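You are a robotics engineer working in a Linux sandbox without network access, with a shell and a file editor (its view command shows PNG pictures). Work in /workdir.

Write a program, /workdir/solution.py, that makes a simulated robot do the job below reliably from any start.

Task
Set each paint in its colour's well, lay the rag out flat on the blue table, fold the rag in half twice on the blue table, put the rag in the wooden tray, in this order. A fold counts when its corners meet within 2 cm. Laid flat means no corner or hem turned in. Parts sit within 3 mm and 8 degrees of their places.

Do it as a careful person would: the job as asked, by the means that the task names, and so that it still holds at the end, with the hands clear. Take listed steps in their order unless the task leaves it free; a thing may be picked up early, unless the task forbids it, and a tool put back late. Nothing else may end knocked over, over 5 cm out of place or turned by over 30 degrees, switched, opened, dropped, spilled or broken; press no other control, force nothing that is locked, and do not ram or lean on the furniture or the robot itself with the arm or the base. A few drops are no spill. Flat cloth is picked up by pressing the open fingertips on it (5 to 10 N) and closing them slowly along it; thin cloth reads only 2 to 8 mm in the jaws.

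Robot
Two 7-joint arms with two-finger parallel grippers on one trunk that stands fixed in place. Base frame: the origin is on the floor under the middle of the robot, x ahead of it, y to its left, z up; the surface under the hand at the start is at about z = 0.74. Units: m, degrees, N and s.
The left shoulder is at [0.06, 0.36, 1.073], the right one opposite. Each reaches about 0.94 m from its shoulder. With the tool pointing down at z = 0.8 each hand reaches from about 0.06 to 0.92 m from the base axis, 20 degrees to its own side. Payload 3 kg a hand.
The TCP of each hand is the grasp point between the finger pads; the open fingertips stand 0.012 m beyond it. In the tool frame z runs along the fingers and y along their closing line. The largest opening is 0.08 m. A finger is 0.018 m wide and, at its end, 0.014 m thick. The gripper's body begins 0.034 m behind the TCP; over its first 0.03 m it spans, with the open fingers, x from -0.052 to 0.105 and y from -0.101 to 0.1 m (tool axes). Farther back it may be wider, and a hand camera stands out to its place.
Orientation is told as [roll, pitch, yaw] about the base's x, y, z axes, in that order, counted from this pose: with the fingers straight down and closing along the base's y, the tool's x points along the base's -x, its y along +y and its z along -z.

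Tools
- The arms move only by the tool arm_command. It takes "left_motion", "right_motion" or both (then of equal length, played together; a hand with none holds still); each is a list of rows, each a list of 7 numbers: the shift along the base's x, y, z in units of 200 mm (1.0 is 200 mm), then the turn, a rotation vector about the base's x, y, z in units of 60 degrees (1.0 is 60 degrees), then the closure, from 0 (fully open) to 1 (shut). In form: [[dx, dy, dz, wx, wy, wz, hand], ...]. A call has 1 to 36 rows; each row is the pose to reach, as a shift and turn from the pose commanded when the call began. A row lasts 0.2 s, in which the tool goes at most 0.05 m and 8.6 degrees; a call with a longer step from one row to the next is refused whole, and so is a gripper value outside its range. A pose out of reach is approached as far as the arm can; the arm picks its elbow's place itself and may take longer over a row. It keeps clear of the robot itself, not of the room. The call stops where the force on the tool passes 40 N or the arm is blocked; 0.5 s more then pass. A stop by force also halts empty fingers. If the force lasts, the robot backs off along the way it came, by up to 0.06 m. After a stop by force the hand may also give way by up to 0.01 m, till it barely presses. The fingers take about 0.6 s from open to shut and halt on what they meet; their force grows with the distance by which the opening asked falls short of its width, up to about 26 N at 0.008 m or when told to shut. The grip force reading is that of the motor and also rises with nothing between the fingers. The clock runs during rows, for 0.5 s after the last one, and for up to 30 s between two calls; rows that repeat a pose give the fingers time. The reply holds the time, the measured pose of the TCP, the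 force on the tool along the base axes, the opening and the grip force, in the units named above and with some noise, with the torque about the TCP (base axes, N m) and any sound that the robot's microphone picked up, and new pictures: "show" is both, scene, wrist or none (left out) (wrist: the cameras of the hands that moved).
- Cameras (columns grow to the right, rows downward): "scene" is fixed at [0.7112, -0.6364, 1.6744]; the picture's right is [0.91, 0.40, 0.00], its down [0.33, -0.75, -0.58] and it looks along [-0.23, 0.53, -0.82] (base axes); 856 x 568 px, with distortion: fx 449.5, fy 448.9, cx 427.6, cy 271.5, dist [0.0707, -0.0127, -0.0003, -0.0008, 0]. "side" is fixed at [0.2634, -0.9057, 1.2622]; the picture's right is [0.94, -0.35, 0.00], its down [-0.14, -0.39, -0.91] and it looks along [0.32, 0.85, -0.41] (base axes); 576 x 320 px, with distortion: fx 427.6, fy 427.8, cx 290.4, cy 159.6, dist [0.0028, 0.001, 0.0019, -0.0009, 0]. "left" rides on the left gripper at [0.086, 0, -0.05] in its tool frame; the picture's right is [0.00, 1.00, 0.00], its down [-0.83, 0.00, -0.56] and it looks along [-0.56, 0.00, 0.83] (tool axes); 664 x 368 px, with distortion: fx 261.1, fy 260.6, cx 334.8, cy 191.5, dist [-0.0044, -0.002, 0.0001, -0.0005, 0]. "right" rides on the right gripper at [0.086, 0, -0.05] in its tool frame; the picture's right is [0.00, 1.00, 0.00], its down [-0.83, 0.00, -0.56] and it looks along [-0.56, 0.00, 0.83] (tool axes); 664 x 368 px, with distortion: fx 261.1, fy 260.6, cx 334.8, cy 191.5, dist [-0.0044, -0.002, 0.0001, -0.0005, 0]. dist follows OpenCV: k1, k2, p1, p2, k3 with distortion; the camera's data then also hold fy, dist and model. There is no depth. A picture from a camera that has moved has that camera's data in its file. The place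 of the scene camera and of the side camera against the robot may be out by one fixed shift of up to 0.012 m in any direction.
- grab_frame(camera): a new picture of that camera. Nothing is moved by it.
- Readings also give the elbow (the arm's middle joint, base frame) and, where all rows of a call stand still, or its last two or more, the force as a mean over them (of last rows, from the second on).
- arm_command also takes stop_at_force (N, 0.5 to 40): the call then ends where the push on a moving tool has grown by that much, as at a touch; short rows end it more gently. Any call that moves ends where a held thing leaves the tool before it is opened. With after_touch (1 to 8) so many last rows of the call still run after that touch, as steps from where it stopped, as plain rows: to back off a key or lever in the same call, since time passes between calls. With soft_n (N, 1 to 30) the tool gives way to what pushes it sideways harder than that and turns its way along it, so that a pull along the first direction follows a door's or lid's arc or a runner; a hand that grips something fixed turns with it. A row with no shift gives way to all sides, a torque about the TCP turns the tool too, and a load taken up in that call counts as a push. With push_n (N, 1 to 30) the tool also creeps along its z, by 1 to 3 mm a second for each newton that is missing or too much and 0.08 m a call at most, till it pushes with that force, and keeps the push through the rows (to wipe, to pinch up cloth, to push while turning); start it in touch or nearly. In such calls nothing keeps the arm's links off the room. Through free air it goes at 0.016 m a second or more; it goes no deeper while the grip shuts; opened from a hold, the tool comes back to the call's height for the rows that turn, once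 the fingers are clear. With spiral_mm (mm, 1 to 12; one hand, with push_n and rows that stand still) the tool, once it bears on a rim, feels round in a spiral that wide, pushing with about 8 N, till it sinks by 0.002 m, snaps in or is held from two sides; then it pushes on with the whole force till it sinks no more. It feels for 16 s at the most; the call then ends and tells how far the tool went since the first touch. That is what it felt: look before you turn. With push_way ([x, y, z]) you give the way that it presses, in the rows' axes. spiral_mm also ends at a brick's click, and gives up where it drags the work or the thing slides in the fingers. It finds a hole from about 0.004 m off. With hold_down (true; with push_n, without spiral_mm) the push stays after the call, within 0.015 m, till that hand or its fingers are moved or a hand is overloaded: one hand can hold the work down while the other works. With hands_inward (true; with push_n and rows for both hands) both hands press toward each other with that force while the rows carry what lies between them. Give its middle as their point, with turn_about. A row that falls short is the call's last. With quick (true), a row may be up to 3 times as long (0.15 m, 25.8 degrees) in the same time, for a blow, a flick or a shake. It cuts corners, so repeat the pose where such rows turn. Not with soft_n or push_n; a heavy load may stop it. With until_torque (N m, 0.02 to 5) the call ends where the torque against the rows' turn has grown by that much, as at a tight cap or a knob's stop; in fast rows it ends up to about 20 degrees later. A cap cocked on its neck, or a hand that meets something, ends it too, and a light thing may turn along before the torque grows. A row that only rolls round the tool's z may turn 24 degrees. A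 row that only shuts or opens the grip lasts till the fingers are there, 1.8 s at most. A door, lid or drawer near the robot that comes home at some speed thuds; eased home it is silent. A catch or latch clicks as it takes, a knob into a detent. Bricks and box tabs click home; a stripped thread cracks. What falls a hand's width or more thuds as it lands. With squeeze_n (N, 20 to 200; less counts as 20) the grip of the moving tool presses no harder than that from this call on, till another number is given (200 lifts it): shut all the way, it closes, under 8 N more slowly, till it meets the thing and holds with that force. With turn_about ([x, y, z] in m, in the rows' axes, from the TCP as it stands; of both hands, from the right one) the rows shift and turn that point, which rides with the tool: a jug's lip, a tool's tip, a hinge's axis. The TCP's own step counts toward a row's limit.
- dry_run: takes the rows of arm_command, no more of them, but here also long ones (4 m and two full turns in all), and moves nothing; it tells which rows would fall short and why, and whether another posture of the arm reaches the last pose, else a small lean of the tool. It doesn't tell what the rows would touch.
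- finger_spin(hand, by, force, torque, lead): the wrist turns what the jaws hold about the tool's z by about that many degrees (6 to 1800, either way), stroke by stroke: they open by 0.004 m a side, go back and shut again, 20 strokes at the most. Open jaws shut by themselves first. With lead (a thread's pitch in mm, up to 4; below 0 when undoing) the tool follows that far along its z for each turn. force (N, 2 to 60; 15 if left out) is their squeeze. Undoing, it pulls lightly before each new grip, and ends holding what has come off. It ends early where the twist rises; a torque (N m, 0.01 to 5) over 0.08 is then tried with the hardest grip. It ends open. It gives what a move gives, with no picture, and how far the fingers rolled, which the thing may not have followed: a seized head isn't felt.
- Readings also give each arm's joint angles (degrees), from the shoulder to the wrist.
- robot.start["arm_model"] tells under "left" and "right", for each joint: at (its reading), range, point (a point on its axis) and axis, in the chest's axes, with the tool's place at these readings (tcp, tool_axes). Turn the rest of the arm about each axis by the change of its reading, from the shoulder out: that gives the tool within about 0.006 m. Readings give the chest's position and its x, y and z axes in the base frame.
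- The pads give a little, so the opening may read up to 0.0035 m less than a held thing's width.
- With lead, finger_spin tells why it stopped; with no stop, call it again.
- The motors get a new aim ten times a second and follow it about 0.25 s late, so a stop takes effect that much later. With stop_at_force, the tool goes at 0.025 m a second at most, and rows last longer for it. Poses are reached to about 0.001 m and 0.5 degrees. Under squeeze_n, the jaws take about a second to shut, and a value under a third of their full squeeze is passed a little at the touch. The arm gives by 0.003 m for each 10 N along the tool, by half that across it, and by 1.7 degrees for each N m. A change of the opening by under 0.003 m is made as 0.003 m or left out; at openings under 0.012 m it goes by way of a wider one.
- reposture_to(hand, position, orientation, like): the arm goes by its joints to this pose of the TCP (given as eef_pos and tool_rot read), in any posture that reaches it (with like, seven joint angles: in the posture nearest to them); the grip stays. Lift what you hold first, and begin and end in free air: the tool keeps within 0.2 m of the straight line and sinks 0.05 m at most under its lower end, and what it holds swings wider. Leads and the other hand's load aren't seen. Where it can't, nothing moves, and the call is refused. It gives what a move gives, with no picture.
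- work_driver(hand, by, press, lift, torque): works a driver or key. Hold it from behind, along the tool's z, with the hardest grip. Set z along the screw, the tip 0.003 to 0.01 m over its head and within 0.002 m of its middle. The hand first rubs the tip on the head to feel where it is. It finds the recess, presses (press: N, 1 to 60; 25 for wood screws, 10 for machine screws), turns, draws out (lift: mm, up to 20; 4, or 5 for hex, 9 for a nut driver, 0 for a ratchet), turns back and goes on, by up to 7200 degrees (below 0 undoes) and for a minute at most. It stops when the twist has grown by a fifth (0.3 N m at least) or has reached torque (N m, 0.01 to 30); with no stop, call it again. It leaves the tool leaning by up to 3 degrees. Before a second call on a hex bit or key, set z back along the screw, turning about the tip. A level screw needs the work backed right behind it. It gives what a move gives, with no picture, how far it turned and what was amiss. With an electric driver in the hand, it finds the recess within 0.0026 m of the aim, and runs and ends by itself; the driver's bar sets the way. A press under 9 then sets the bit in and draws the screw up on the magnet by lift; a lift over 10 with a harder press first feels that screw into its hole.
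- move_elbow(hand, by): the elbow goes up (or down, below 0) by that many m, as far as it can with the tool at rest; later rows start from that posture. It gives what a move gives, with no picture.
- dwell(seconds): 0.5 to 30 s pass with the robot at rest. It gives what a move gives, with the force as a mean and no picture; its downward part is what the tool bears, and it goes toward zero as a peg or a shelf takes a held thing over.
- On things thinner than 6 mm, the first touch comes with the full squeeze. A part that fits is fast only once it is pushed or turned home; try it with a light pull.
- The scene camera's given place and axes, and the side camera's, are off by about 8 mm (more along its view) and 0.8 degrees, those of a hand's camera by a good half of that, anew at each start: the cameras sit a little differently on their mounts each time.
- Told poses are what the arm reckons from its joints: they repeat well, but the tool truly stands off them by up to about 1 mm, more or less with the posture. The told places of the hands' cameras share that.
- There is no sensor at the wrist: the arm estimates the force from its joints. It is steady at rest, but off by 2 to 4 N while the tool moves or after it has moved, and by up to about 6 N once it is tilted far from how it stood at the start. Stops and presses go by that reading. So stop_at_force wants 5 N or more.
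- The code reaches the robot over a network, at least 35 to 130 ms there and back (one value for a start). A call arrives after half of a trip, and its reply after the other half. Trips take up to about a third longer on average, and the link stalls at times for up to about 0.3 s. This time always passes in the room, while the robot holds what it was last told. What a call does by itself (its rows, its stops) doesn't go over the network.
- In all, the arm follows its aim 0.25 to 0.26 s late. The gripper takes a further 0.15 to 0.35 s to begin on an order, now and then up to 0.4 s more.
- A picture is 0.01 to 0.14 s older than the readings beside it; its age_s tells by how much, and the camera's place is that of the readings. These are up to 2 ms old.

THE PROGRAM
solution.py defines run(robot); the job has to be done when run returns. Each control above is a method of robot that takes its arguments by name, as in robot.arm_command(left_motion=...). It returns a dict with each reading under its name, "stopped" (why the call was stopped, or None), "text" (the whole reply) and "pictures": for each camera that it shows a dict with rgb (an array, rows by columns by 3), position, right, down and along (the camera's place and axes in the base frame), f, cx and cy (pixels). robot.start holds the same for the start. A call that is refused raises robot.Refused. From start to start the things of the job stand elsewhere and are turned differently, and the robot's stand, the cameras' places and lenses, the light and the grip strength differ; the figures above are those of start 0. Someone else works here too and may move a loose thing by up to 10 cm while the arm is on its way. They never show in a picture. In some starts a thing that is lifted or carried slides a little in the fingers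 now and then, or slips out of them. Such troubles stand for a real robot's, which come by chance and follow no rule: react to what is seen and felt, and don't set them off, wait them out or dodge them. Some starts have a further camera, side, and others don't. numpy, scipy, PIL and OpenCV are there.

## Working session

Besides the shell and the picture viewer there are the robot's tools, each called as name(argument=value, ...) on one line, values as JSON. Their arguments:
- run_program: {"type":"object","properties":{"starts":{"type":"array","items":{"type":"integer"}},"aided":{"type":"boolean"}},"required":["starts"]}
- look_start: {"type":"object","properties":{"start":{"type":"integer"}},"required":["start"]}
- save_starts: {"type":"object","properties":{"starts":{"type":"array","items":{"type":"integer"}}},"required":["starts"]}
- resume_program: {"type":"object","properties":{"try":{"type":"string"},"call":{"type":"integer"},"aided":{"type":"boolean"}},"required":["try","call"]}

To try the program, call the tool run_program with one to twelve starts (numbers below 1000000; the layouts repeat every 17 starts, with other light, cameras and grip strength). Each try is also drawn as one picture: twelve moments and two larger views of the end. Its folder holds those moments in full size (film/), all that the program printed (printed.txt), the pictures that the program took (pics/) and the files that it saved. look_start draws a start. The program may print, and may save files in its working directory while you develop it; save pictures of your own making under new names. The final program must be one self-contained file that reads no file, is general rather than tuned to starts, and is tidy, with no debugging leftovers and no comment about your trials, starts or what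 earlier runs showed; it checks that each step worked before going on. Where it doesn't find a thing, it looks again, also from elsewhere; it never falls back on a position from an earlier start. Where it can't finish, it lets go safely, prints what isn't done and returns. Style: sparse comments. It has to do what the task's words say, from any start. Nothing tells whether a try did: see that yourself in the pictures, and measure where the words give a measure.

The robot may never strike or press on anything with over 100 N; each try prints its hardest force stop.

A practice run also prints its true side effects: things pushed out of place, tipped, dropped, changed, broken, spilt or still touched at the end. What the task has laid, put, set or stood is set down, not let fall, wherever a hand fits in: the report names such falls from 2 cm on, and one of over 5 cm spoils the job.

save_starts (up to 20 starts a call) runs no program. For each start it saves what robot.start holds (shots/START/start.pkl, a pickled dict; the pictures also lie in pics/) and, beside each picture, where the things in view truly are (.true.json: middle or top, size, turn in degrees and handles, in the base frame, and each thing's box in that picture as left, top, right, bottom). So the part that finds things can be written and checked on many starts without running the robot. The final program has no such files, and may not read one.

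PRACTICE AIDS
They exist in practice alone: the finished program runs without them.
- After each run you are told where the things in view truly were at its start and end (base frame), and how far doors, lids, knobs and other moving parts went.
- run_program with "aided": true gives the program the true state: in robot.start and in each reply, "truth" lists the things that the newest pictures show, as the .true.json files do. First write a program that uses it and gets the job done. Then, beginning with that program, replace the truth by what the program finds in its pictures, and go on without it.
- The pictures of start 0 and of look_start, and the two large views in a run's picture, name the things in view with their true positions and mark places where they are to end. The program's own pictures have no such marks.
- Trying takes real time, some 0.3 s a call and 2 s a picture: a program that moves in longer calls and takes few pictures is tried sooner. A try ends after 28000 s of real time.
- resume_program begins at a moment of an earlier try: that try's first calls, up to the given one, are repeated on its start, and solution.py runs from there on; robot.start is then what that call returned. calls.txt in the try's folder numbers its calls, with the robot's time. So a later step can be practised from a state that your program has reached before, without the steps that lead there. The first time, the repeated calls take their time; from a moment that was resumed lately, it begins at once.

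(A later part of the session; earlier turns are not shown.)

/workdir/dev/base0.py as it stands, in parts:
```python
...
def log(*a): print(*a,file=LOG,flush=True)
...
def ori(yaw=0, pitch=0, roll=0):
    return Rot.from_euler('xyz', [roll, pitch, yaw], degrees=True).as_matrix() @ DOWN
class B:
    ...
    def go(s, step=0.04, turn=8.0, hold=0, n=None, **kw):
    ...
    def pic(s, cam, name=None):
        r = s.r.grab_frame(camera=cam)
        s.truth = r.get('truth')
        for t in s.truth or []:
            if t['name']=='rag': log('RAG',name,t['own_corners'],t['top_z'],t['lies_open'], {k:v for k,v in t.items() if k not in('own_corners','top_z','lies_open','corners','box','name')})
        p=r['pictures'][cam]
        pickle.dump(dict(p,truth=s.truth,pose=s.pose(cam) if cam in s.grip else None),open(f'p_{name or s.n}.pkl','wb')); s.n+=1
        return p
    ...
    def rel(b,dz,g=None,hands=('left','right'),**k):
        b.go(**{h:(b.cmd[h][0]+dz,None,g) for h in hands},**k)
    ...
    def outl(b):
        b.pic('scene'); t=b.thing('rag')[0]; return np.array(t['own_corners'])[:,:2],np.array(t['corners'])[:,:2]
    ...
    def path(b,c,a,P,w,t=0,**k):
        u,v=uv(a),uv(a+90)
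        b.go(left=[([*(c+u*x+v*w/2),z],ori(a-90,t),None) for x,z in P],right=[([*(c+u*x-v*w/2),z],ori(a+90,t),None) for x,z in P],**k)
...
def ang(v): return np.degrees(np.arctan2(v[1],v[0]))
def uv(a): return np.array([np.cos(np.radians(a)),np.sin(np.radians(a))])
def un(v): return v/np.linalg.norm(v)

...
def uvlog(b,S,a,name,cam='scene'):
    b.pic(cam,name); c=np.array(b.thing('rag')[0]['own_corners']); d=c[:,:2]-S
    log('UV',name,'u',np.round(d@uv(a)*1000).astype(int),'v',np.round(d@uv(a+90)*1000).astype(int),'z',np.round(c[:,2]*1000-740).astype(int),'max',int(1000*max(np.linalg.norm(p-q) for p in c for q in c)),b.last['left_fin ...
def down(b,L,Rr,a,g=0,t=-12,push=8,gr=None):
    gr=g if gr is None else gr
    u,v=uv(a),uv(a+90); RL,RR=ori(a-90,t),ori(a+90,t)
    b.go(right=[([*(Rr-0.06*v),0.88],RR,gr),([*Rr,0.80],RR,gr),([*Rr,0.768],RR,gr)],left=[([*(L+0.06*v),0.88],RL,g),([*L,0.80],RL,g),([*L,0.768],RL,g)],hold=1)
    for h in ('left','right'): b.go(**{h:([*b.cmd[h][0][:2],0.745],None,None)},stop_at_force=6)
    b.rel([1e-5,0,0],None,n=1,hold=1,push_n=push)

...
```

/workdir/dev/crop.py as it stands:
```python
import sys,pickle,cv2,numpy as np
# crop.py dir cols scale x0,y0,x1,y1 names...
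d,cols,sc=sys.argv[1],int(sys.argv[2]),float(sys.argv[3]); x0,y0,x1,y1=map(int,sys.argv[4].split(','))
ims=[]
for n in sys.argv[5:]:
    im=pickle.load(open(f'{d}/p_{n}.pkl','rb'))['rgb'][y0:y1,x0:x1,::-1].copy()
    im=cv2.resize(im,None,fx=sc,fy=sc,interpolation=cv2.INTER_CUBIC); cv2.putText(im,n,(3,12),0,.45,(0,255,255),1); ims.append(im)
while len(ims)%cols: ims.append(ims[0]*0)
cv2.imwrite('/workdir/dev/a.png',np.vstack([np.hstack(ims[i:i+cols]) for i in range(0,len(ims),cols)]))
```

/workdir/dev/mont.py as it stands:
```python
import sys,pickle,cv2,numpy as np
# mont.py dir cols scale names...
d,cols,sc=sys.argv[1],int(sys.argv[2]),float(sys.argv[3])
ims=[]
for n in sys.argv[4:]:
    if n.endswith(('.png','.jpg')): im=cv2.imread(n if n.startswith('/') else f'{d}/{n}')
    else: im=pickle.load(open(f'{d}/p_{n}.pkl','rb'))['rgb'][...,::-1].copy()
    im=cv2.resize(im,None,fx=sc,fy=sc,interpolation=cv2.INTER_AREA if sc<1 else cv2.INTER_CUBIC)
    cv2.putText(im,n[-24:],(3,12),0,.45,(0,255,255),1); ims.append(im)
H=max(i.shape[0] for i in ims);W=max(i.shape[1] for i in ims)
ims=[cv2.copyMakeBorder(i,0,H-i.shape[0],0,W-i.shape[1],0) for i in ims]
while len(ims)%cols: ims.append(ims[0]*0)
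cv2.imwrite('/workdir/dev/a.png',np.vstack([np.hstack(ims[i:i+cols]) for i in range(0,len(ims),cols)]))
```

View /workdir/dev/a.png

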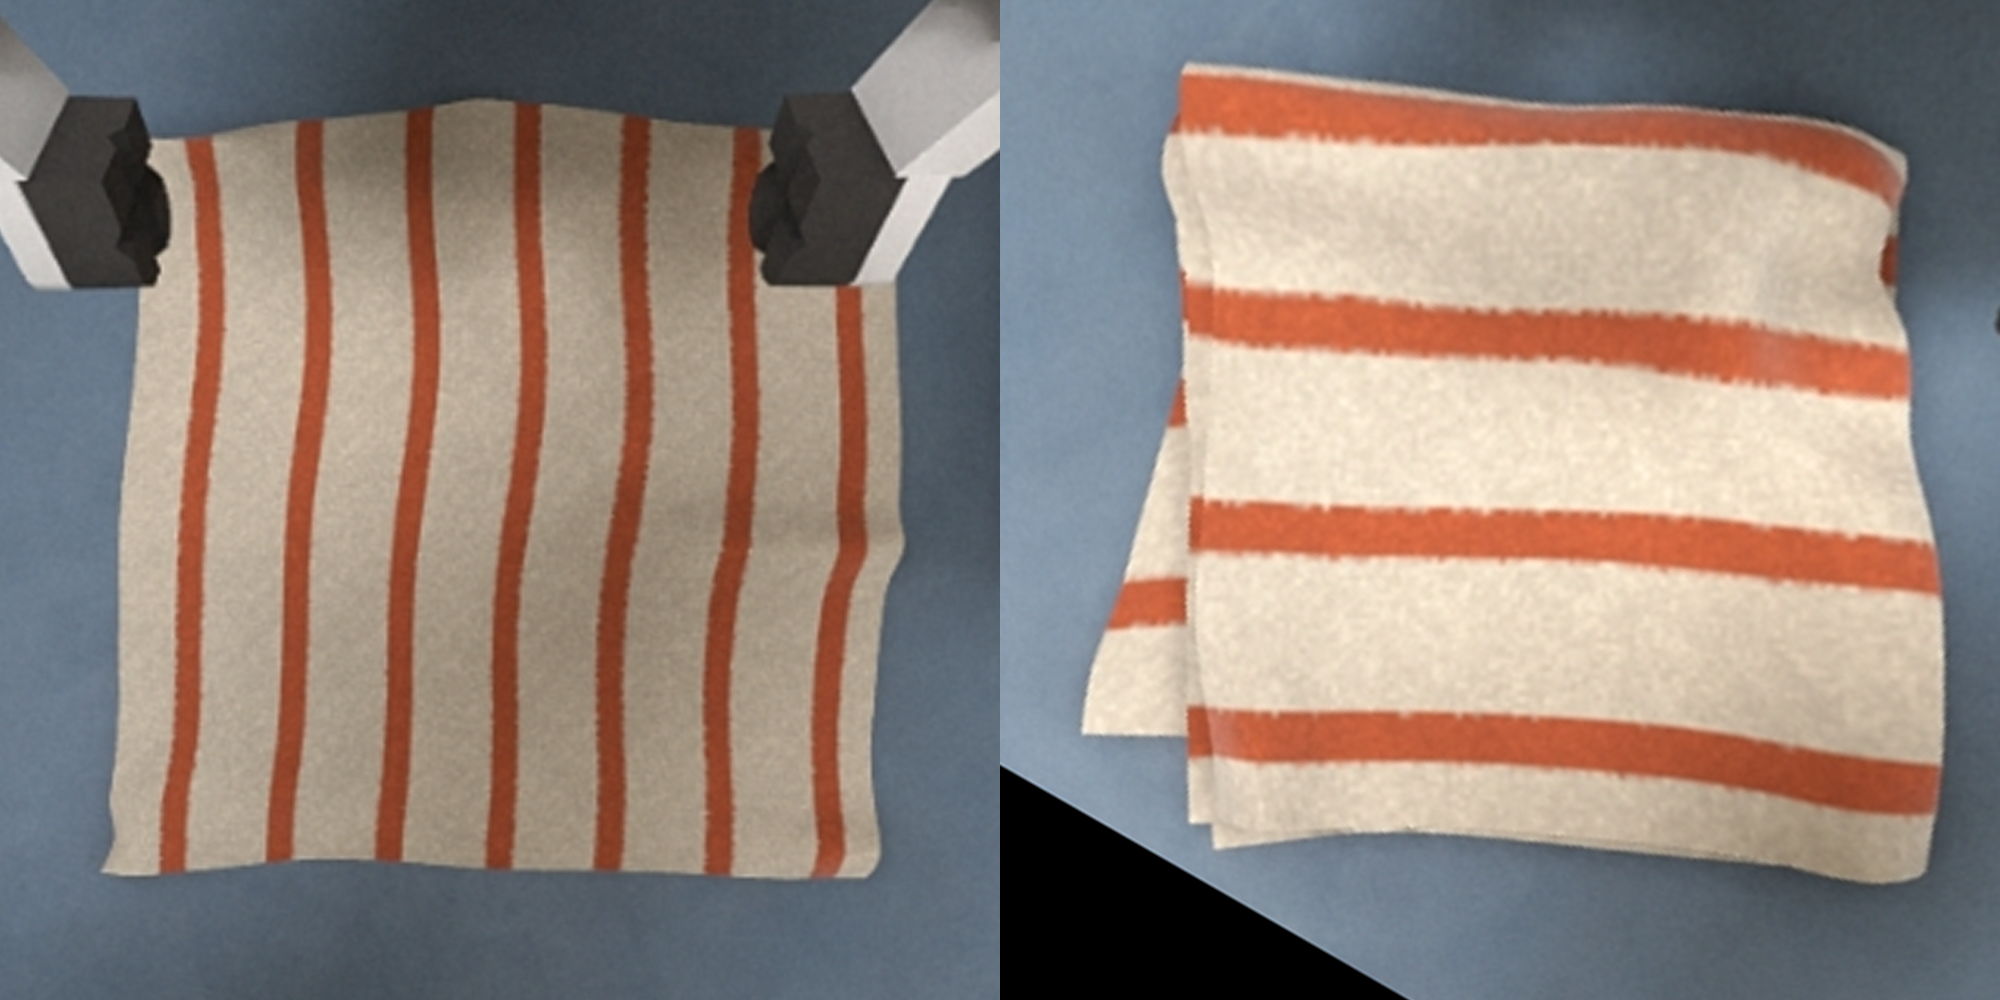

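```bash
cd /workdir
cat >> dev/base0.py <<'EOF'

def form(b,c,a,P,w,t=-12,**k):
    u,v=uv(a),uv(a+90); T=lambda r: Rot.from_rotvec(np.r_[v,0]*np.radians(r)).as_matrix()
    b.go(left=[([*(c+u*x+v*w/2),z],T(r)@ori(a-90,t),None) for x,z,r in P],right=[([*(c+u*x-v*w/2),z],T(r)@ori(a+90,t),None) for x,z,r in P],**k)
def midfold(b,L,Rr,a,th,c0,op,stop,n,lift=0.006,top=0.94,t=-12,P=None,end=0.768,roll=22,pull=0.0):
    w=np.linalg.norm(L-Rr); m=(L+Rr)/2; g=1-op/0.08
    down(b,L,Rr,a,g,t)
    b.rel([1e-5,0,0],1-stop/0.08,n=max(2,int((op-stop)/0.0055)),push_n=8); uvlog(b,m,a,n+'c')
    b.rel([0,0,lift],None,n=1); b.pic('left',n+'l0'); b.pic('right',n+'r0')
    b.rel([0,0,0],1,n=1,hold=2,squeeze_n=26); uvlog(b,m,a,n+'d');b.pic('left',n+'l1'); b.pic('right',n+'r1')
    w+=pull
    b.path(m,a,[(0,0.83),(0,top)],w,t,step=0.025,hold=1)
    for aa in np.linspace(a,th,3)[1:]: b.path(c0,aa,[(-0.12,top)],w,t)
    b.path(c0,th,[(-0.14,top-0.015)],w,t,hold=3); uvlog(b,c0,th,n+'f')
    form(b,c0,th,P or [(-0.12,0.90,0),(-0.05,0.88,roll/2),(0.0,0.85,roll),(0.045,0.81,roll),(0.08,end,roll)],w,t,step=0.025,hold=1); b.pic('left',n+'h1');b.pic('right',n+'h2');uvlog(b,c0,th,n+'g')
    b.go(left=(None,None,0.5),right=(None,None,0.5),n=1,hold=1)
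    form(b,c0,th,[(0.10,0.83,roll),(0.05,0.89,0)],w,t,step=0.025);b.pic('left',n+'l4');b.pic('right',n+'l5');uvlog(b,c0,th,n+'h')
def fold1(b,op=0.06,stop=0.024,du=0,th=-45,c0=(0.56,0.05),inset=0.016,**k):
    c,o=b.outl()
    A=(c[2]+c[3])/2; Bb=(c[1]+c[0])/2; v=un(A-Bb); a=ang(v)-90; u=uv(a)
    L=A-(inset-0.008)*v+du*u; Rr=Bb+inset*v+du*u
    b.go(left=([*(L+0.04*v),0.92],ori(-100,-12),0),right=([*(Rr-0.06*v),0.92],ori(a+90,-12),0))
    midfold(b,L,Rr,a,th,np.array(c0),op,stop,'A',**k)
def fold2(b,op=0.06,stop=0.024,du=-0.01,th=0,c0=(0.56,0.08),i1=0.02,i2=0.018,**k):
    c,o=b.outl()
    S=c.mean(0); u=un(c[2]+c[3]-c[1]-c[0]); a=ang(u); v=uv(a+90)
    W=np.sort((S-o)@v)[2:].mean(); log('W',W)
    L=S-i1*v+du*u; Rr=S-(W-i2)*v+du*u
    b.go(left=([*(L+0.10*v),0.92],ori(a-90,-12),0),right=([*(Rr-0.10*v),0.92],ori(a+90,-12),0))
    midfold(b,L,Rr,a,th,np.array(c0),op,stop,'B',**k)
EOF
cat > dev/e27.py <<'EOF'
def run(robot):
    b=B(robot); fold1(b); fold2(b)
EOF
cat dev/base0.py dev/e27.py > solution.py
```

```text
(no output)
```

resume_program(try="008_start10", call=83, aided=true)

```text
start 10: the program ran to its end; ended at 211 s after 58 calls; force stops 1, the hardest at 40 N; side effects: cloth tray was pushed out of place; picture: runs/030_start10/film.png
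truly, at the start (base frame, m): enamel palette middle [0.577, 0.557, 0.745], turned 84.0 degrees; paint pan middle [0.419, 0.531, 0.751], turned -83.0 degrees; paint pan middle [0.43, 0.439, 0.751], turned -78.0 degrees; paint pan middle [0.408, 0.623, 0.751], turned -88.0 degrees; paint pan middle [0.414, 0.577, 0.751], turned -78.0 degrees; paint pan middle [0.425, 0.485, 0.751], turned -88.0 degrees; rag middle [0.567, 0.244, 0.75], its own corners [[0.426, 0.344, 0.741], [0.429, 0.17, 0.744], [0.714, 0.123, 0.741], [0.704, 0.335, 0.741]], 59% lying open; blue table top [0.695, 0.24, 0.74], turned 90.0 degrees; cloth tray top [0.636, -0.047, 0.745], turned -86.0 degrees; wooden tray middle [0.636, -0.047, 0.755], turned -86.0 degrees; grey paint tray middle [0.419, 0.531, 0.745], turned -83.0 degrees
truly, at the end (base frame, m): enamel palette middle [0.577, 0.557, 0.745], turned 84.0 degrees; paint pan middle [0.419, 0.531, 0.751], turned -83.0 degrees; paint pan middle [0.43, 0.439, 0.751], turned -78.0 degrees; paint pan middle [0.408, 0.623, 0.751], turned -88.0 degrees; paint pan middle [0.414, 0.577, 0.751], turned -78.0 degrees; paint pan middle [0.425, 0.485, 0.751], turned -88.0 degrees; rag middle [0.553, 0.051, 0.749], its own corners [[0.416, 0.052, 0.748], [0.438, 0.046, 0.75], [0.584, 0.186, 0.748], [0.562, 0.176, 0.743]], 41% lying open; blue table top [0.695, 0.24, 0.74], turned 90.0 degrees; cloth tray top [0.644, -0.302, 0.745], turned -90.0 degrees; wooden tray middle [0.644, -0.302, 0.755], turned -90.0 degrees
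```

```bash
cd /workdir; grep -E '^(UV|W)|TEXT' runs/030*/log.txt; python3 dev/mont.py runs/030_start10 4 0.75 Al0 Ar0 Al1 Ar1 Ah1 Ah2 Al4 Al5 Bl0 Br0 Bl1 Br1 Bh1 Bh2 Bl4 Bl5
```

```text
UV Ac u [-139  138  139 -139] v [-155 -153  162  158] z [7 1 1 1] max 422 0.023 0.023
UV Ad u [-141  140  124 -112] v [-152 -146  166  162] z [7 1 1 1] max 414 0.0032 0.0026
   TEXT ['right hand out of reach, approached as far as the arm can: row 8 (row 8: the arm would meet the other arm; short by 0.007 m and 0.0 degrees)']
UV Af u [-152 -151 -141 -173] v [-149 -131  170  148] z [29 31 56 50] max 320 0.0032 0.0026
UV Ag u [-69 -52 -37 -45] v [-147 -132  175  163] z [8 9 9 4] max 323 0.0032 0.0026
UV Ah u [-69 -51 -37 -45] v [-147 -132  175  163] z [8 9 8 4] max 323 0.04 0.0394
W 0.14439754866982912
   TEXT ['left hand out of reach, approached as far as the arm can: row 5 (row 5: the arm would meet the other arm; short by 0.012 m and 0.0 degrees)', 'right hand out of reach, approached as far as the arm can: row 5 (row 5: the arm would meet the other arm; short by 0.013 m and 0.0 degrees)']
UV Bc u [-143 -127  163  150] v [88 71 76 84] z [8 9 8 3] max 306 0.0413 0.0406
UV Bd u [-127 -114  156  138] v [100  81  83  92] z [ 6 10  7  2] max 283 0.0038 0.0
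   TEXT ['left hand out of reach, approached as far as the arm can: row 2 (row 2: the arm would meet the other arm; short by 0.012 m and 0.0 degrees)']
   TEXT ['right hand out of reach, approached as far as the arm can: row 1 (row 1: the arm would meet the other arm; short by 0.029 m and 3.0 degrees)']
   TEXT ['left hand out of reach, approached as far as the arm can: row 1 (row 1: the arm would meet the other arm; short by 0.014 m and 4.0 degrees)', 'right hand out of reach, approached as far as the arm can: row 1 (row 1: the arm would meet the other arm; short by 0.026 m and 5.0 degrees)']
   TEXT ['left hand out of reach, approached as far as the arm can: row 1 (row 1: the arm would meet the other arm; short by 0.014 m and 4.0 degrees)', 'right hand out of reach, approached as far as the arm can: row 1 (row 1: the arm would meet the other arm; short by 0.02 m and 4.0 degrees)']
UV Bf u [-144 -123   24    2] v [-28 -35 105  95] z [ 5 10  9  3] max 214 0.0038 0.0
   TEXT ['left hand out of reach, approached as far as the arm can: row 1 (row 1: the arm would meet the other arm; short by 0.008 m and 3.0 degrees)', 'right hand out of reach, approached as far as the arm can: row 1 (row 1: the arm would meet the other arm; short by 0.014 m and 3.0 degrees)']
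UV Bg u [-145 -124   24    2] v [-28 -35 105  95] z [ 5 10  9  3] max 215 0.0038 0.0
   TEXT ['left hand out of reach, approached as far as the arm can: row 1 (row 1: the arm would meet the other arm; short by 0.02 m and 5.0 degrees)']
UV Bh u [-144 -122   24    2] v [-28 -34 106  96] z [ 8 10  8  3] max 214 0.0397 0.04
```

View /workdir/dev/a.png

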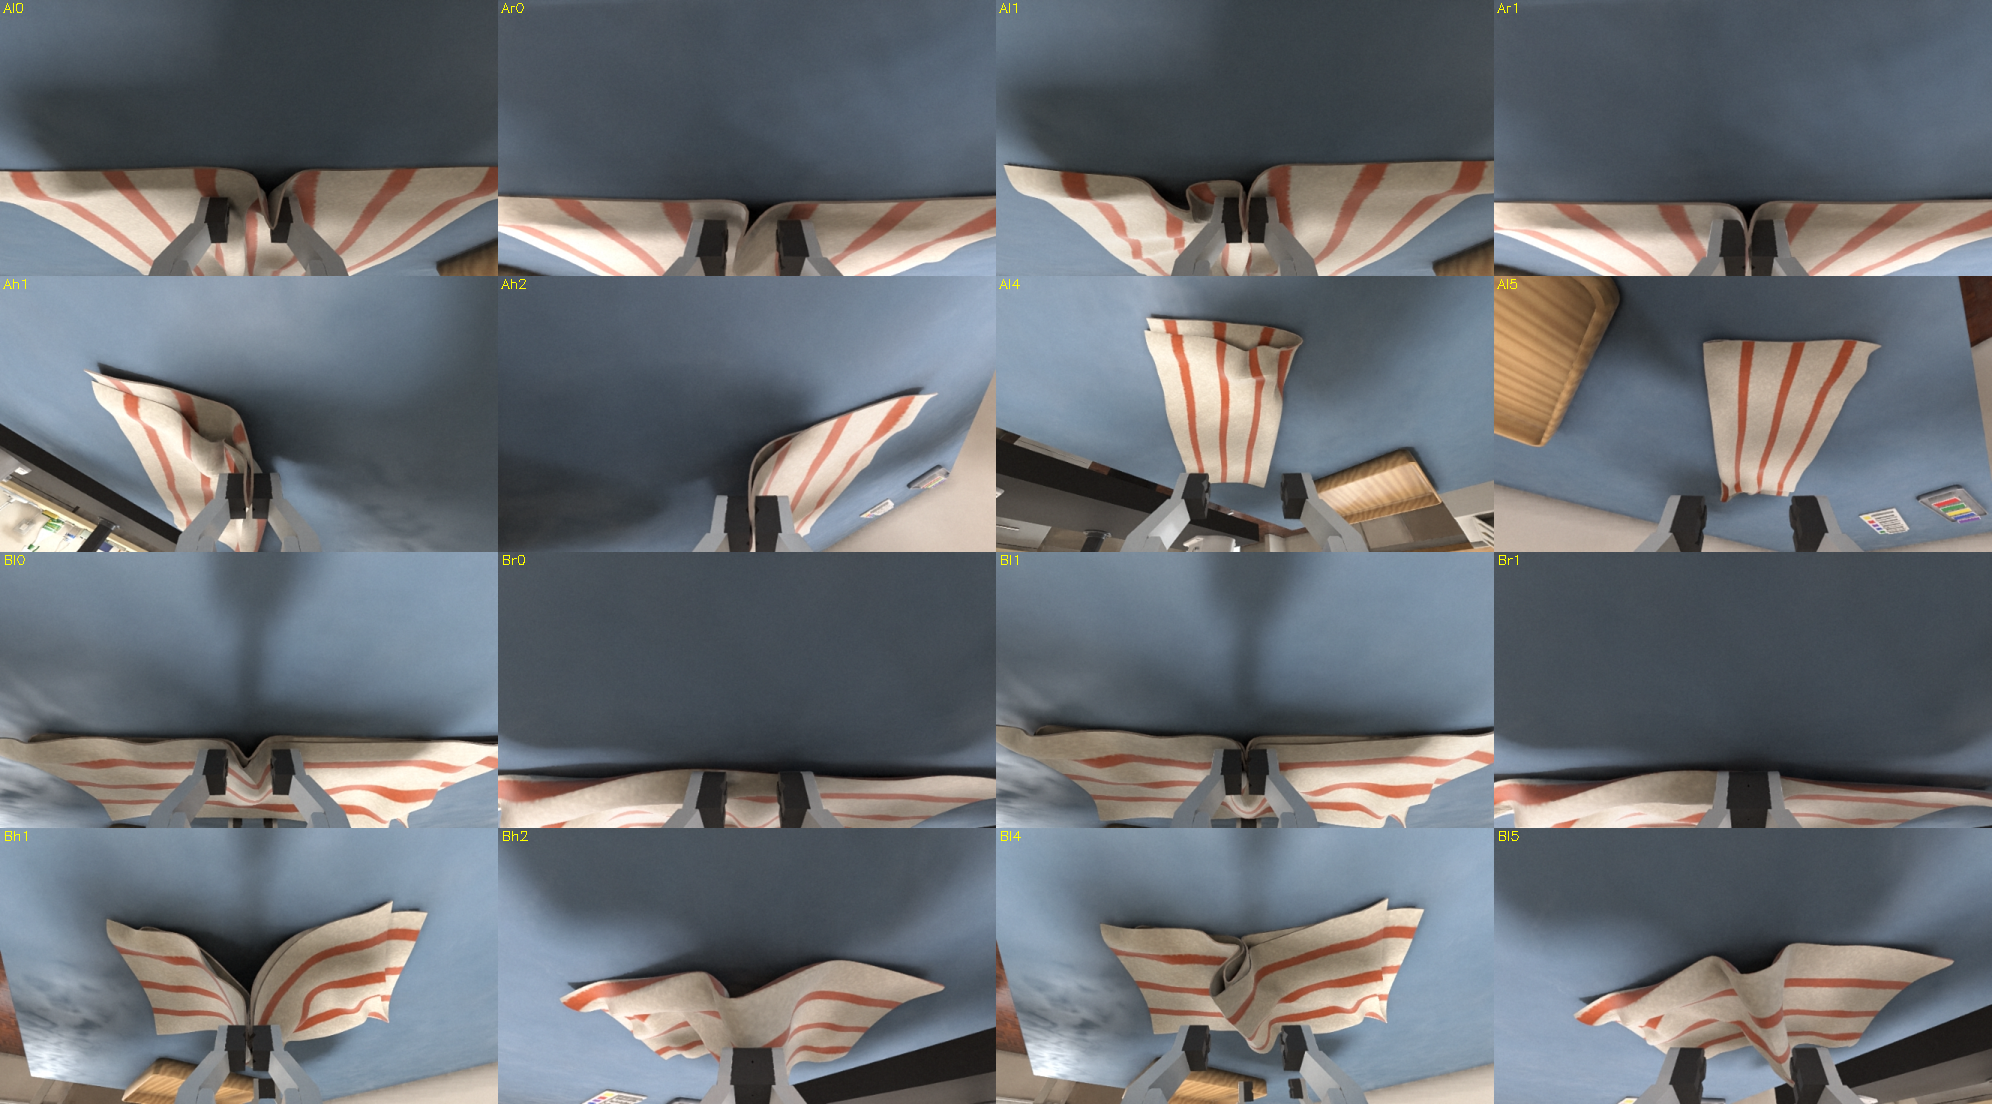

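```bash
cd /workdir; grep -v -E '^ +rag|^RAG|TEXT' runs/030*/log.txt | sed 's/0\.\([0-9]\{3\}\)/\1/g' | cut -c1-130 | head -60; python3 dev/crop.py runs/030_start10 2 2.2 150,200,520,368 Al0 Ar0 Al1 Ar1
```

```text
l t=149.9 4s [7432 025  9205] F=[-0.7, -0.8, 1.6] gap=0.08 gf=0.0 
r t=149.9 4s [3719 0402 9196] F=[0.7, 0.7, -0.3] gap=0797 gf=0.0 
l t=154.4 6s [7036 0263 7679] F=[0.4, -1.5, 0.2] gap=0598 gf=0.0 
r t=154.4 6s [4306 0379 7677] F=[0.1, 0.5, -0.7] gap=0595 gf=0.2 
l t=155.9 5s [7036 0259 756 ] F=[-0.9, -1.9, 1.5] gap=0598 gf=0.1 stopped in row 1 
r t=157.3 5s [4308 0384 7554] F=[0.8, -1.0, 1.9] gap=0595 gf=0.0 stopped in row 1 
l t=158.3 3s [7037 0258 7557] F=[-2.2, -1.0, 7.8] gap=0598 gf=0.0 
r t=158.3 3s [4311 0384 7551] F=[0.2, -3.3, 9.4] gap=0595 gf=0.1 
l t=161.8 13s [7033 0248 7559] F=[0.1, -1.2, 8.8] gap=023 gf=1.4 
r t=161.8 13s [4316 0384 7553] F=[1.4, 0.0, 9.5] gap=023 gf=1.4 
UV Ac u [-139  138  139 -139] v [-155 -153  162  158] z [7 1 1 1] max 422 023 023
l t=162.7 3s [7016 0258 757 ] F=[0.2, -0.2, 1.6] gap=0227 gf=0.4 
r t=162.7 3s [4313 0378 7571] F=[1.0, 0.0, -1.2] gap=0227 gf=0.1 
l t=165.0 8s [702  0262 7573] F=[0.7, -0.6, 3.0] gap=0032 gf=19.5 
r t=165.0 8s [4313 0379 7573] F=[1.2, -0.1, -1.1] gap=0026 gf=20.3 
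UV Ad u [-141  140  124 -112] v [-152 -146  166  162] z [7 1 1 1] max 414 0032 0026
l t=167.6 11s [7032 0277 9347] F=[-0.6, -1.5, 0.6] gap=0032 gf=19.6 
r t=167.6 11s [432  0368 9297] F=[0.4, 0.4, -0.8] gap=0026 gf=20.1 
l t=170.0 12s [6429 2117 9397] F=[-0.2, -1.4, 0.5] gap=0032 gf=20.0 
r t=170.0 12s [3891 1112 9399] F=[0.8, 0.2, -0.4] gap=0026 gf=20.0 
l t=171.3 7s [5713 231  9404] F=[-0.7, -2.2, 1.3] gap=0032 gf=19.9 
r t=171.3 7s [3784 0369 9392] F=[1.7, 2.5, -0.9] gap=0026 gf=20.3 
l t=172.7 7s [5571 2452 9251] F=[-0.5, -1.3, 0.9] gap=0032 gf=19.7 
r t=172.7 7s [3644 0516 9247] F=[0.7, 0.5, -1.0] gap=0026 gf=19.7 
UV Af u [-152 -151 -141 -173] v [-149 -131  170  148] z [29 31 56 50] max 320 0032 0026
l t=176.3 20s [7086 0942 7751] F=[-1.3, -3.8, -0.3] gap=0032 gf=20.1 stopped in row 15
r t=176.3 20s [ 5148 -0993  7751] F=[0.5, -0.6, 4.5] gap=0026 gf=20.2 stopped in row 15
UV Ag u [-69 -52 -37 -45] v [-147 -132  175  163] z [8 9 9 4] max 323 0032 0026
l t=178.1 8s [7086 0938 7759] F=[-0.5, -0.7, 0.2] gap=0.04 gf=0.0 
r t=178.1 8s [ 515  -0987  7755] F=[1.2, -0.3, 1.8] gap=0394 gf=0.1 
l t=180.2 5s [6919 1109 8916] F=[0.0, -1.1, 0.7] gap=0.04 gf=0.1 
r t=180.2 5s [ 4994 -0809  8903] F=[1.0, 0.9, 0.1] gap=0394 gf=0.1 
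UV Ah u [-69 -51 -37 -45] v [-147 -132  175  163] z [8 9 8 4] max 323 0.04 0394
W 14439754866982912
l t=184.1 4s [4742 1491 9207] F=[1.3, -0.7, 0.9] gap=0.08 gf=0.0 
r t=184.1 4s [ 6767 -0796  9202] F=[1.4, 1.4, -0.3] gap=0.08 gf=0.0 
l t=187.2 4s [5242 0939 8358] F=[0.4, 0.6, 0.4] gap=0602 gf=0.1 stopped in row 6 
r t=187.2 4s [ 6273 -0224  833 ] F=[1.8, 0.0, -0.6] gap=0602 gf=0.0 stopped in row 6 
l t=191.4 7s [524  0929 7553] F=[1.0, -0.6, 2.8] gap=0598 gf=0.0 stopped in row 3 
r t=195.6 19s [ 6284 -0229  7538] F=[0.4, -1.6, -0.6] gap=0598 gf=0.1 stopped in row 3 
l t=196.6 5s [5243 0927 7551] F=[0.1, -0.1, 6.5] gap=0598 gf=0.0 
r t=196.6 5s [ 629  -0224  7537] F=[0.8, -0.5, 9.6] gap=0595 gf=0.1 
l t=198.7 10s [5249 0923 7554] F=[0.9, -0.3, 3.2] gap=0413 gf=0.2 stopped in row 3 
r t=198.7 10s [ 6291 -0208  7537] F=[2.0, 0.1, 0.1] gap=0406 gf=0.0 stopped in row 3 
UV Bc u [-143 -127  163  150] v [88 71 76 84] z [8 9 8 3] max 306 0413 0406
l t=200.4 6s [5243 0927 7607] F=[1.0, -0.2, 0.7] gap=0243 gf=0.0 
r t=200.4 6s [ 6292 -0209  759 ] F=[1.7, 1.2, -0.8] gap=0237 gf=0.1 
l t=202.5 8s [5244 0927 7608] F=[1.3, -0.1, 1.1] gap=0038 gf=19.4 
r t=202.5 8s [ 6292 -0209  759 ] F=[1.7, 1.5, -0.7] gap=0.0 gf=15.4 
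UV Bd u [-127 -114  156  138] v [100  81  83  92] z [ 6 10  7  2] max 283 0038 0.0
l t=203.9 6s [5328 0835 7956] F=[2.0, 0.6, 1.4] gap=0038 gf=20.1 
r t=203.9 6s [ 6167 -0104  8062] F=[1.8, 0.7, -0.1] gap=0.0 gf=15.9 
l t=205.4 8s [5147 0844 8195] F=[2.5, -0.7, -0.6] gap=0038 gf=20.1 
r t=205.4 8s [ 6141 -0105  8091] F=[1.8, 1.1, 0.5] gap=0.0 gf=15.5 
l t=206.2 4s [5145 0842 8196] F=[0.5, 0.0, 0.1] gap=0038 gf=19.4 stopped in row 2 
r t=206.2 4s [ 6126 -0086  8099] F=[1.6, 0.5, 0.6] gap=0.0 gf=15.5 stopped in row 2 
l t=207.0 6s [514  0845 0.82  ] F=[0.3, -0.6, 1.8] gap=0038 gf=20.4 stopped in row 2 
r t=207.0 6s [ 6113 -0085  8105] F=[0.6, 1.6, -0.5] gap=0.0 gf=15.4 stopped in row 2 
UV Bf u [-144 -123   24    2] v [-28 -35 105  95] z [ 5 10  9  3] max 214 0038 0.0
l t=207.9 6s [5106 0873 8245] F=[1.8, -0.5, 0.3] gap=0038 gf=20.0 
```

View /workdir/dev/a.png

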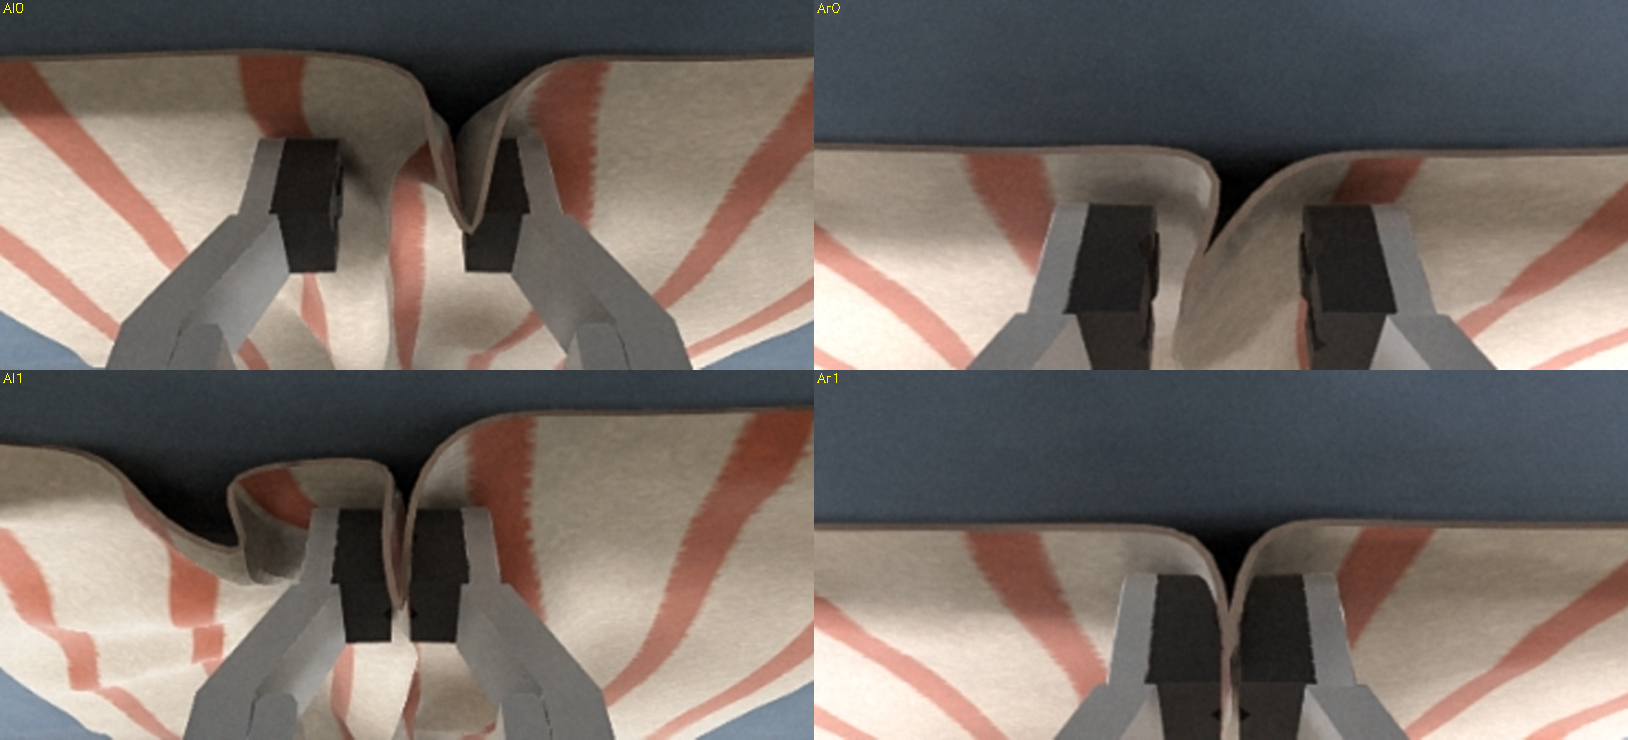

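```bash
cd /workdir; cat runs/030_start10/printed.txt | head; grep -n stopped runs/030_start10/calls.txt | head -3; cat > solution.py <<'EOF'
import time
def run(robot):
    t=time.time()
    for i in range(3):
        robot.arm_command(left_motion=[[0,0,0.1*(k%2),0,0,0,0] for k in range(35)]+[[0,0,0,0,0,0,0]])
        print(t,time.time()-t)
EOF
```

```text
(no output)
```

run_program(starts=[0,1,2,3,4,5], aided=true)

```text
start 0: the program ran to its end; ended at 23 s after 3 calls; force stops 0; side effects: none; picture: runs/031_start0/film.png
truly, at the start (base frame, m): enamel palette middle [0.623, 0.586, 0.745], turned 150.0 degrees; paint pan middle [0.438, 0.526, 0.751], turned -86.0 degrees; paint pan middle [0.444, 0.433, 0.751], turned -81.0 degrees; paint pan middle [0.431, 0.619, 0.751], turned -91.0 degrees; paint pan middle [0.434, 0.572, 0.751], turned -81.0 degrees; paint pan middle [0.441, 0.48, 0.751], turned -91.0 degrees; rag middle [0.567, 0.194, 0.751], its own corners [[0.426, 0.294, 0.741], [0.43, 0.12, 0.744], [0.711, 0.072, 0.741], [0.704, 0.285, 0.741]], 58% lying open; blue table top [0.695, 0.19, 0.74], turned 90.0 degrees; cloth tray top [0.554, -0.078, 0.745], turned -62.0 degrees; wooden tray middle [0.554, -0.078, 0.755], turned -62.0 degrees; grey paint tray middle [0.438, 0.526, 0.745], turned -86.0 degrees
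truly, at the end (base frame, m): enamel palette middle [0.623, 0.586, 0.745], turned 150.0 degrees; paint pan middle [0.438, 0.526, 0.751], turned -86.0 degrees; paint pan middle [0.444, 0.433, 0.751], turned -81.0 degrees; paint pan middle [0.431, 0.619, 0.751], turned -91.0 degrees; paint pan middle [0.434, 0.572, 0.751], turned -81.0 degrees; paint pan middle [0.441, 0.48, 0.751], turned -91.0 degrees; rag middle [0.567, 0.194, 0.751], its own corners [[0.426, 0.294, 0.741], [0.43, 0.12, 0.744], [0.711, 0.072, 0.741], [0.704, 0.285, 0.741]], 58% lying open; blue table top [0.695, 0.19, 0.74], turned 90.0 degrees; cloth tray top [0.554, -0.078, 0.745], turned -62.0 degrees; wooden tray middle [0.554, -0.078, 0.755], turned -62.0 degrees; grey paint tray middle [0.438, 0.526, 0.745], turned -86.0 degrees
1798125053.0287275 7.852045774459839
1798125053.0287275 17.378726720809937
1798125053.0287275 27.56927490234375

start 1: the program ran to its end; ended at 24 s after 3 calls; force stops 0; side effects: none; picture: runs/031_start1/film.png
truly, at the start (base frame, m): enamel palette middle [0.578, 0.441, 0.745], turned -78.0 degrees; paint pan middle [0.404, 0.49, 0.751], turned -69.0 degrees; paint pan middle [0.437, 0.404, 0.751], turned -64.0 degrees; paint pan middle [0.371, 0.577, 0.751], turned -74.0 degrees; paint pan middle [0.387, 0.534, 0.751], turned -64.0 degrees; paint pan middle [0.421, 0.447, 0.751], turned -74.0 degrees; rag middle [0.517, 0.194, 0.751], its own corners [[0.376, 0.294, 0.741], [0.38, 0.12, 0.744], [0.659, 0.072, 0.741], [0.654, 0.285, 0.741]], 57% lying open; blue table top [0.645, 0.19, 0.74], turned 90.0 degrees; cloth tray top [0.501, -0.035, 0.745], turned -96.0 degrees; wooden tray middle [0.501, -0.035, 0.755], turned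 -96.0 degrees; grey paint tray middle [0.404, 0.49, 0.745], turned -69.0 degrees
truly, at the end (base frame, m): enamel palette middle [0.578, 0.441, 0.745], turned -78.0 degrees; paint pan middle [0.404, 0.49, 0.751], turned -69.0 degrees; paint pan middle [0.437, 0.404, 0.751], turned -64.0 degrees; paint pan middle [0.371, 0.577, 0.751], turned -74.0 degrees; paint pan middle [0.387, 0.534, 0.751], turned -64.0 degrees; paint pan middle [0.421, 0.447, 0.751], turned -74.0 degrees; rag middle [0.517, 0.194, 0.751], its own corners [[0.376, 0.294, 0.741], [0.38, 0.12, 0.744], [0.659, 0.072, 0.741], [0.654, 0.285, 0.741]], 57% lying open; blue table top [0.645, 0.19, 0.74], turned 90.0 degrees; cloth tray top [0.501, -0.035, 0.745], turned -96.0 degrees; wooden tray middle [0.501, -0.035, 0.755], turned -96.0 degrees; grey paint tray middle [0.404, 0.49, 0.745], turned -69.0 degrees
1798125056.652828 7.506418466567993
1798125056.652828 17.55250072479248
1798125056.652828 27.009592056274414

start 2: the program ran to its end; ended at 23 s after 3 calls; force stops 0; side effects: none; picture: runs/031_start2/film.png
truly, at the start (base frame, m): enamel palette middle [0.778, 0.439, 0.745], turned 165.0 degrees; paint pan middle [0.573, 0.366, 0.751], turned -85.0 degrees; paint pan middle [0.582, 0.273, 0.751], turned -80.0 degrees; paint pan middle [0.564, 0.458, 0.751], turned -90.0 degrees; paint pan middle [0.569, 0.412, 0.751], turned -80.0 degrees; paint pan middle [0.577, 0.32, 0.751], turned -90.0 degrees; rag middle [0.717, 0.095, 0.752], its own corners [[0.575, 0.195, 0.741], [0.58, 0.019, 0.744], [0.859, -0.027, 0.741], [0.854, 0.186, 0.741]], 57% lying open; blue table top [0.845, 0.09, 0.74], turned 90.0 degrees; cloth tray top [0.777, -0.135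, 0.745], turned -116.0 degrees; grey paint tray middle [0.573, 0.366, 0.745], turned -85.0 degrees; wooden tray middle [0.777, -0.135, 0.755], turned -116.0 degrees
truly, at the end (base frame, m): enamel palette middle [0.778, 0.439, 0.745], turned 165.0 degrees; paint pan middle [0.573, 0.366, 0.751], turned -85.0 degrees; paint pan middle [0.582, 0.273, 0.751], turned -80.0 degrees; paint pan middle [0.564, 0.458, 0.751], turned -90.0 degrees; paint pan middle [0.569, 0.412, 0.751], turned -80.0 degrees; paint pan middle [0.577, 0.32, 0.751], turned -90.0 degrees; rag middle [0.717, 0.095, 0.752], its own corners [[0.575, 0.195, 0.741], [0.58, 0.019, 0.744], [0.859, -0.027, 0.741], [0.854, 0.186, 0.741]], 57% lying open; blue table top [0.845, 0.09, 0.74], turned 90.0 degrees; cloth tray top [0.777, -0.135, 0.745], turned -116.0 degrees; grey paint tray middle [0.573, 0.366, 0.745], turned -85.0 degrees; wooden tray middle [0.777, -0.135, 0.755], turned -116.0 degrees
1798125054.7617567 7.361614465713501
1798125054.7617567 17.24381184577942
1798125054.7617567 26.4245445728302

start 3: the program ran to its end; ended at 23 s after 3 calls; force stops 0; side effects: none; picture: runs/031_start3/film.png
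truly, at the start (base frame, m): enamel palette middle [0.725, 0.496, 0.745], turned 147.0 degrees; paint pan middle [0.518, 0.484, 0.751], turned -90.0 degrees; paint pan middle [0.518, 0.391, 0.751], turned -85.0 degrees; paint pan middle [0.518, 0.577, 0.751], turned -95.0 degrees; paint pan middle [0.518, 0.53, 0.751], turned -85.0 degrees; paint pan middle [0.518, 0.438, 0.751], turned -95.0 degrees; rag middle [0.667, 0.194, 0.75], its own corners [[0.526, 0.294, 0.741], [0.529, 0.12, 0.744], [0.814, 0.073, 0.741], [0.804, 0.285, 0.741]], 59% lying open; blue table top [0.795, 0.19, 0.74], turned 90.0 degrees; cloth tray top [0.716, -0.063, 0.745], turned -87.0 degrees; wooden tray middle [0.716, -0.063, 0.755], turned -87.0 degrees; grey paint tray middle [0.518, 0.484, 0.745], turned -90.0 degrees
truly, at the end (base frame, m): enamel palette middle [0.725, 0.496, 0.745], turned 147.0 degrees; paint pan middle [0.518, 0.484, 0.751], turned -90.0 degrees; paint pan middle [0.518, 0.391, 0.751], turned -85.0 degrees; paint pan middle [0.518, 0.577, 0.751], turned -95.0 degrees; paint pan middle [0.518, 0.53, 0.751], turned -85.0 degrees; paint pan middle [0.518, 0.438, 0.751], turned -95.0 degrees; rag middle [0.667, 0.194, 0.75], its own corners [[0.526, 0.294, 0.741], [0.529, 0.12, 0.744], [0.814, 0.073, 0.741], [0.804, 0.285, 0.741]], 59% lying open; blue table top [0.795, 0.19, 0.74], turned 90.0 degrees; cloth tray top [0.716, -0.063, 0.745], turned -87.0 degrees; wooden tray middle [0.716, -0.063, 0.755], turned -87.0 degrees; grey paint tray middle [0.518, 0.484, 0.745], turned -90.0 degrees
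1798125052.9652934 8.338702917098999
1798125052.9652934 17.812631607055664
1798125052.9652934 27.40061378479004

start 4: the program ran to its end; ended at 24 s after 3 calls; force stops 0; side effects: none; picture: runs/031_start4/film.png
truly, at the start (base frame, m): enamel palette middle [0.721, 0.623, 0.745], turned 96.0 degrees; paint pan middle [0.531, 0.595, 0.751], turned -88.0 degrees; paint pan middle [0.535, 0.502, 0.751], turned -83.0 degrees; paint pan middle [0.527, 0.688, 0.751], turned -93.0 degrees; paint pan middle [0.529, 0.641, 0.751], turned -83.0 degrees; paint pan middle [0.533, 0.548, 0.751], turned -93.0 degrees; rag middle [0.667, 0.294, 0.75], its own corners [[0.526, 0.394, 0.741], [0.529, 0.22, 0.744], [0.814, 0.173, 0.741], [0.804, 0.385, 0.741]], 59% lying open; blue table top [0.795, 0.29, 0.74], turned 90.0 degrees; cloth tray top [0.633, 0.043, 0.745], turned -120.0 degrees; wooden tray middle [0.633, 0.043, 0.755], turned -120.0 degrees; grey paint tray middle [0.531, 0.595, 0.745], turned -88.0 degrees
truly, at the end (base frame, m): enamel palette middle [0.721, 0.623, 0.745], turned 96.0 degrees; paint pan middle [0.531, 0.595, 0.751], turned -88.0 degrees; paint pan middle [0.535, 0.502, 0.751], turned -83.0 degrees; paint pan middle [0.527, 0.688, 0.751], turned -93.0 degrees; paint pan middle [0.529, 0.641, 0.751], turned -83.0 degrees; paint pan middle [0.533, 0.548, 0.751], turned -93.0 degrees; rag middle [0.667, 0.294, 0.75], its own corners [[0.526, 0.394, 0.741], [0.529, 0.22, 0.744], [0.814, 0.173, 0.741], [0.804, 0.385, 0.741]], 59% lying open; blue table top [0.795, 0.29, 0.74], turned 90.0 degrees; cloth tray top [0.633, 0.043, 0.745], turned -120.0 degrees; wooden tray middle [0.633, 0.043, 0.755], turned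 -120.0 degrees; grey paint tray middle [0.531, 0.595, 0.745], turned -88.0 degrees
1798125051.4381301 9.075388669967651
1798125051.4381301 18.52000904083252
1798125051.4381301 27.033591270446777

start 5: the program ran to its end; ended at 24 s after 3 calls; force stops 0; side effects: none; picture: runs/031_start5/film.png
truly, at the start (base frame, m): enamel palette middle [0.686, 0.438, 0.745], turned 100.0 degrees; paint pan middle [0.531, 0.524, 0.751], turned -98.0 degrees; paint pan middle [0.518, 0.432, 0.751], turned -93.0 degrees; paint pan middle [0.544, 0.616, 0.751], turned -103.0 degrees; paint pan middle [0.537, 0.57, 0.751], turned -93.0 degrees; paint pan middle [0.525, 0.478, 0.751], turned -103.0 degrees; rag middle [0.667, 0.194, 0.75], its own corners [[0.525, 0.294, 0.741], [0.529, 0.12, 0.744], [0.814, 0.073, 0.741], [0.804, 0.286, 0.741]], 59% lying open; blue table top [0.795, 0.19, 0.74], turned 90.0 degrees; cloth tray top [0.665, -0.062, 0.745], turned -94.0 degrees; wooden tray middle [0.665, -0.062, 0.755], turned -94.0 degrees; grey paint tray middle [0.531, 0.524, 0.745], turned -98.0 degrees
truly, at the end (base frame, m): enamel palette middle [0.686, 0.438, 0.745], turned 100.0 degrees; paint pan middle [0.531, 0.524, 0.751], turned -98.0 degrees; paint pan middle [0.518, 0.432, 0.751], turned -93.0 degrees; paint pan middle [0.544, 0.616, 0.751], turned -103.0 degrees; paint pan middle [0.537, 0.57, 0.751], turned -93.0 degrees; paint pan middle [0.525, 0.478, 0.751], turned -103.0 degrees; rag middle [0.667, 0.194, 0.75], its own corners [[0.525, 0.294, 0.741], [0.529, 0.12, 0.744], [0.814, 0.073, 0.741], [0.804, 0.286, 0.741]], 59% lying open; blue table top [0.795, 0.19, 0.74], turned 90.0 degrees; cloth tray top [0.665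, -0.062, 0.745], turned -94.0 degrees; wooden tray middle [0.665, -0.062, 0.755], turned -94.0 degrees; grey paint tray middle [0.531, 0.524, 0.745], turned -98.0 degrees
1798125058.9305792 7.859387636184692
1798125058.9305792 17.36592745780945
1798125058.9305792 27.580795288085938
```

```bash
cd /workdir; tail -n 3 runs/03[1-6]*/printed.txt
```

```text
==> runs/031_start0/printed.txt <==
1798125053.0287275 7.852045774459839
1798125053.0287275 17.378726720809937
1798125053.0287275 27.56927490234375

==> runs/031_start1/printed.txt <==
1798125056.652828 7.506418466567993
1798125056.652828 17.55250072479248
1798125056.652828 27.009592056274414

==> runs/031_start2/printed.txt <==
1798125054.7617567 7.361614465713501
1798125054.7617567 17.24381184577942
1798125054.7617567 26.4245445728302

==> runs/031_start3/printed.txt <==
1798125052.9652934 8.338702917098999
1798125052.9652934 17.812631607055664
1798125052.9652934 27.40061378479004

==> runs/031_start4/printed.txt <==
1798125051.4381301 9.075388669967651
1798125051.4381301 18.52000904083252
1798125051.4381301 27.033591270446777

==> runs/031_start5/printed.txt <==
1798125058.9305792 7.859387636184692
1798125058.9305792 17.36592745780945
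1798125058.9305792 27.580795288085938
```

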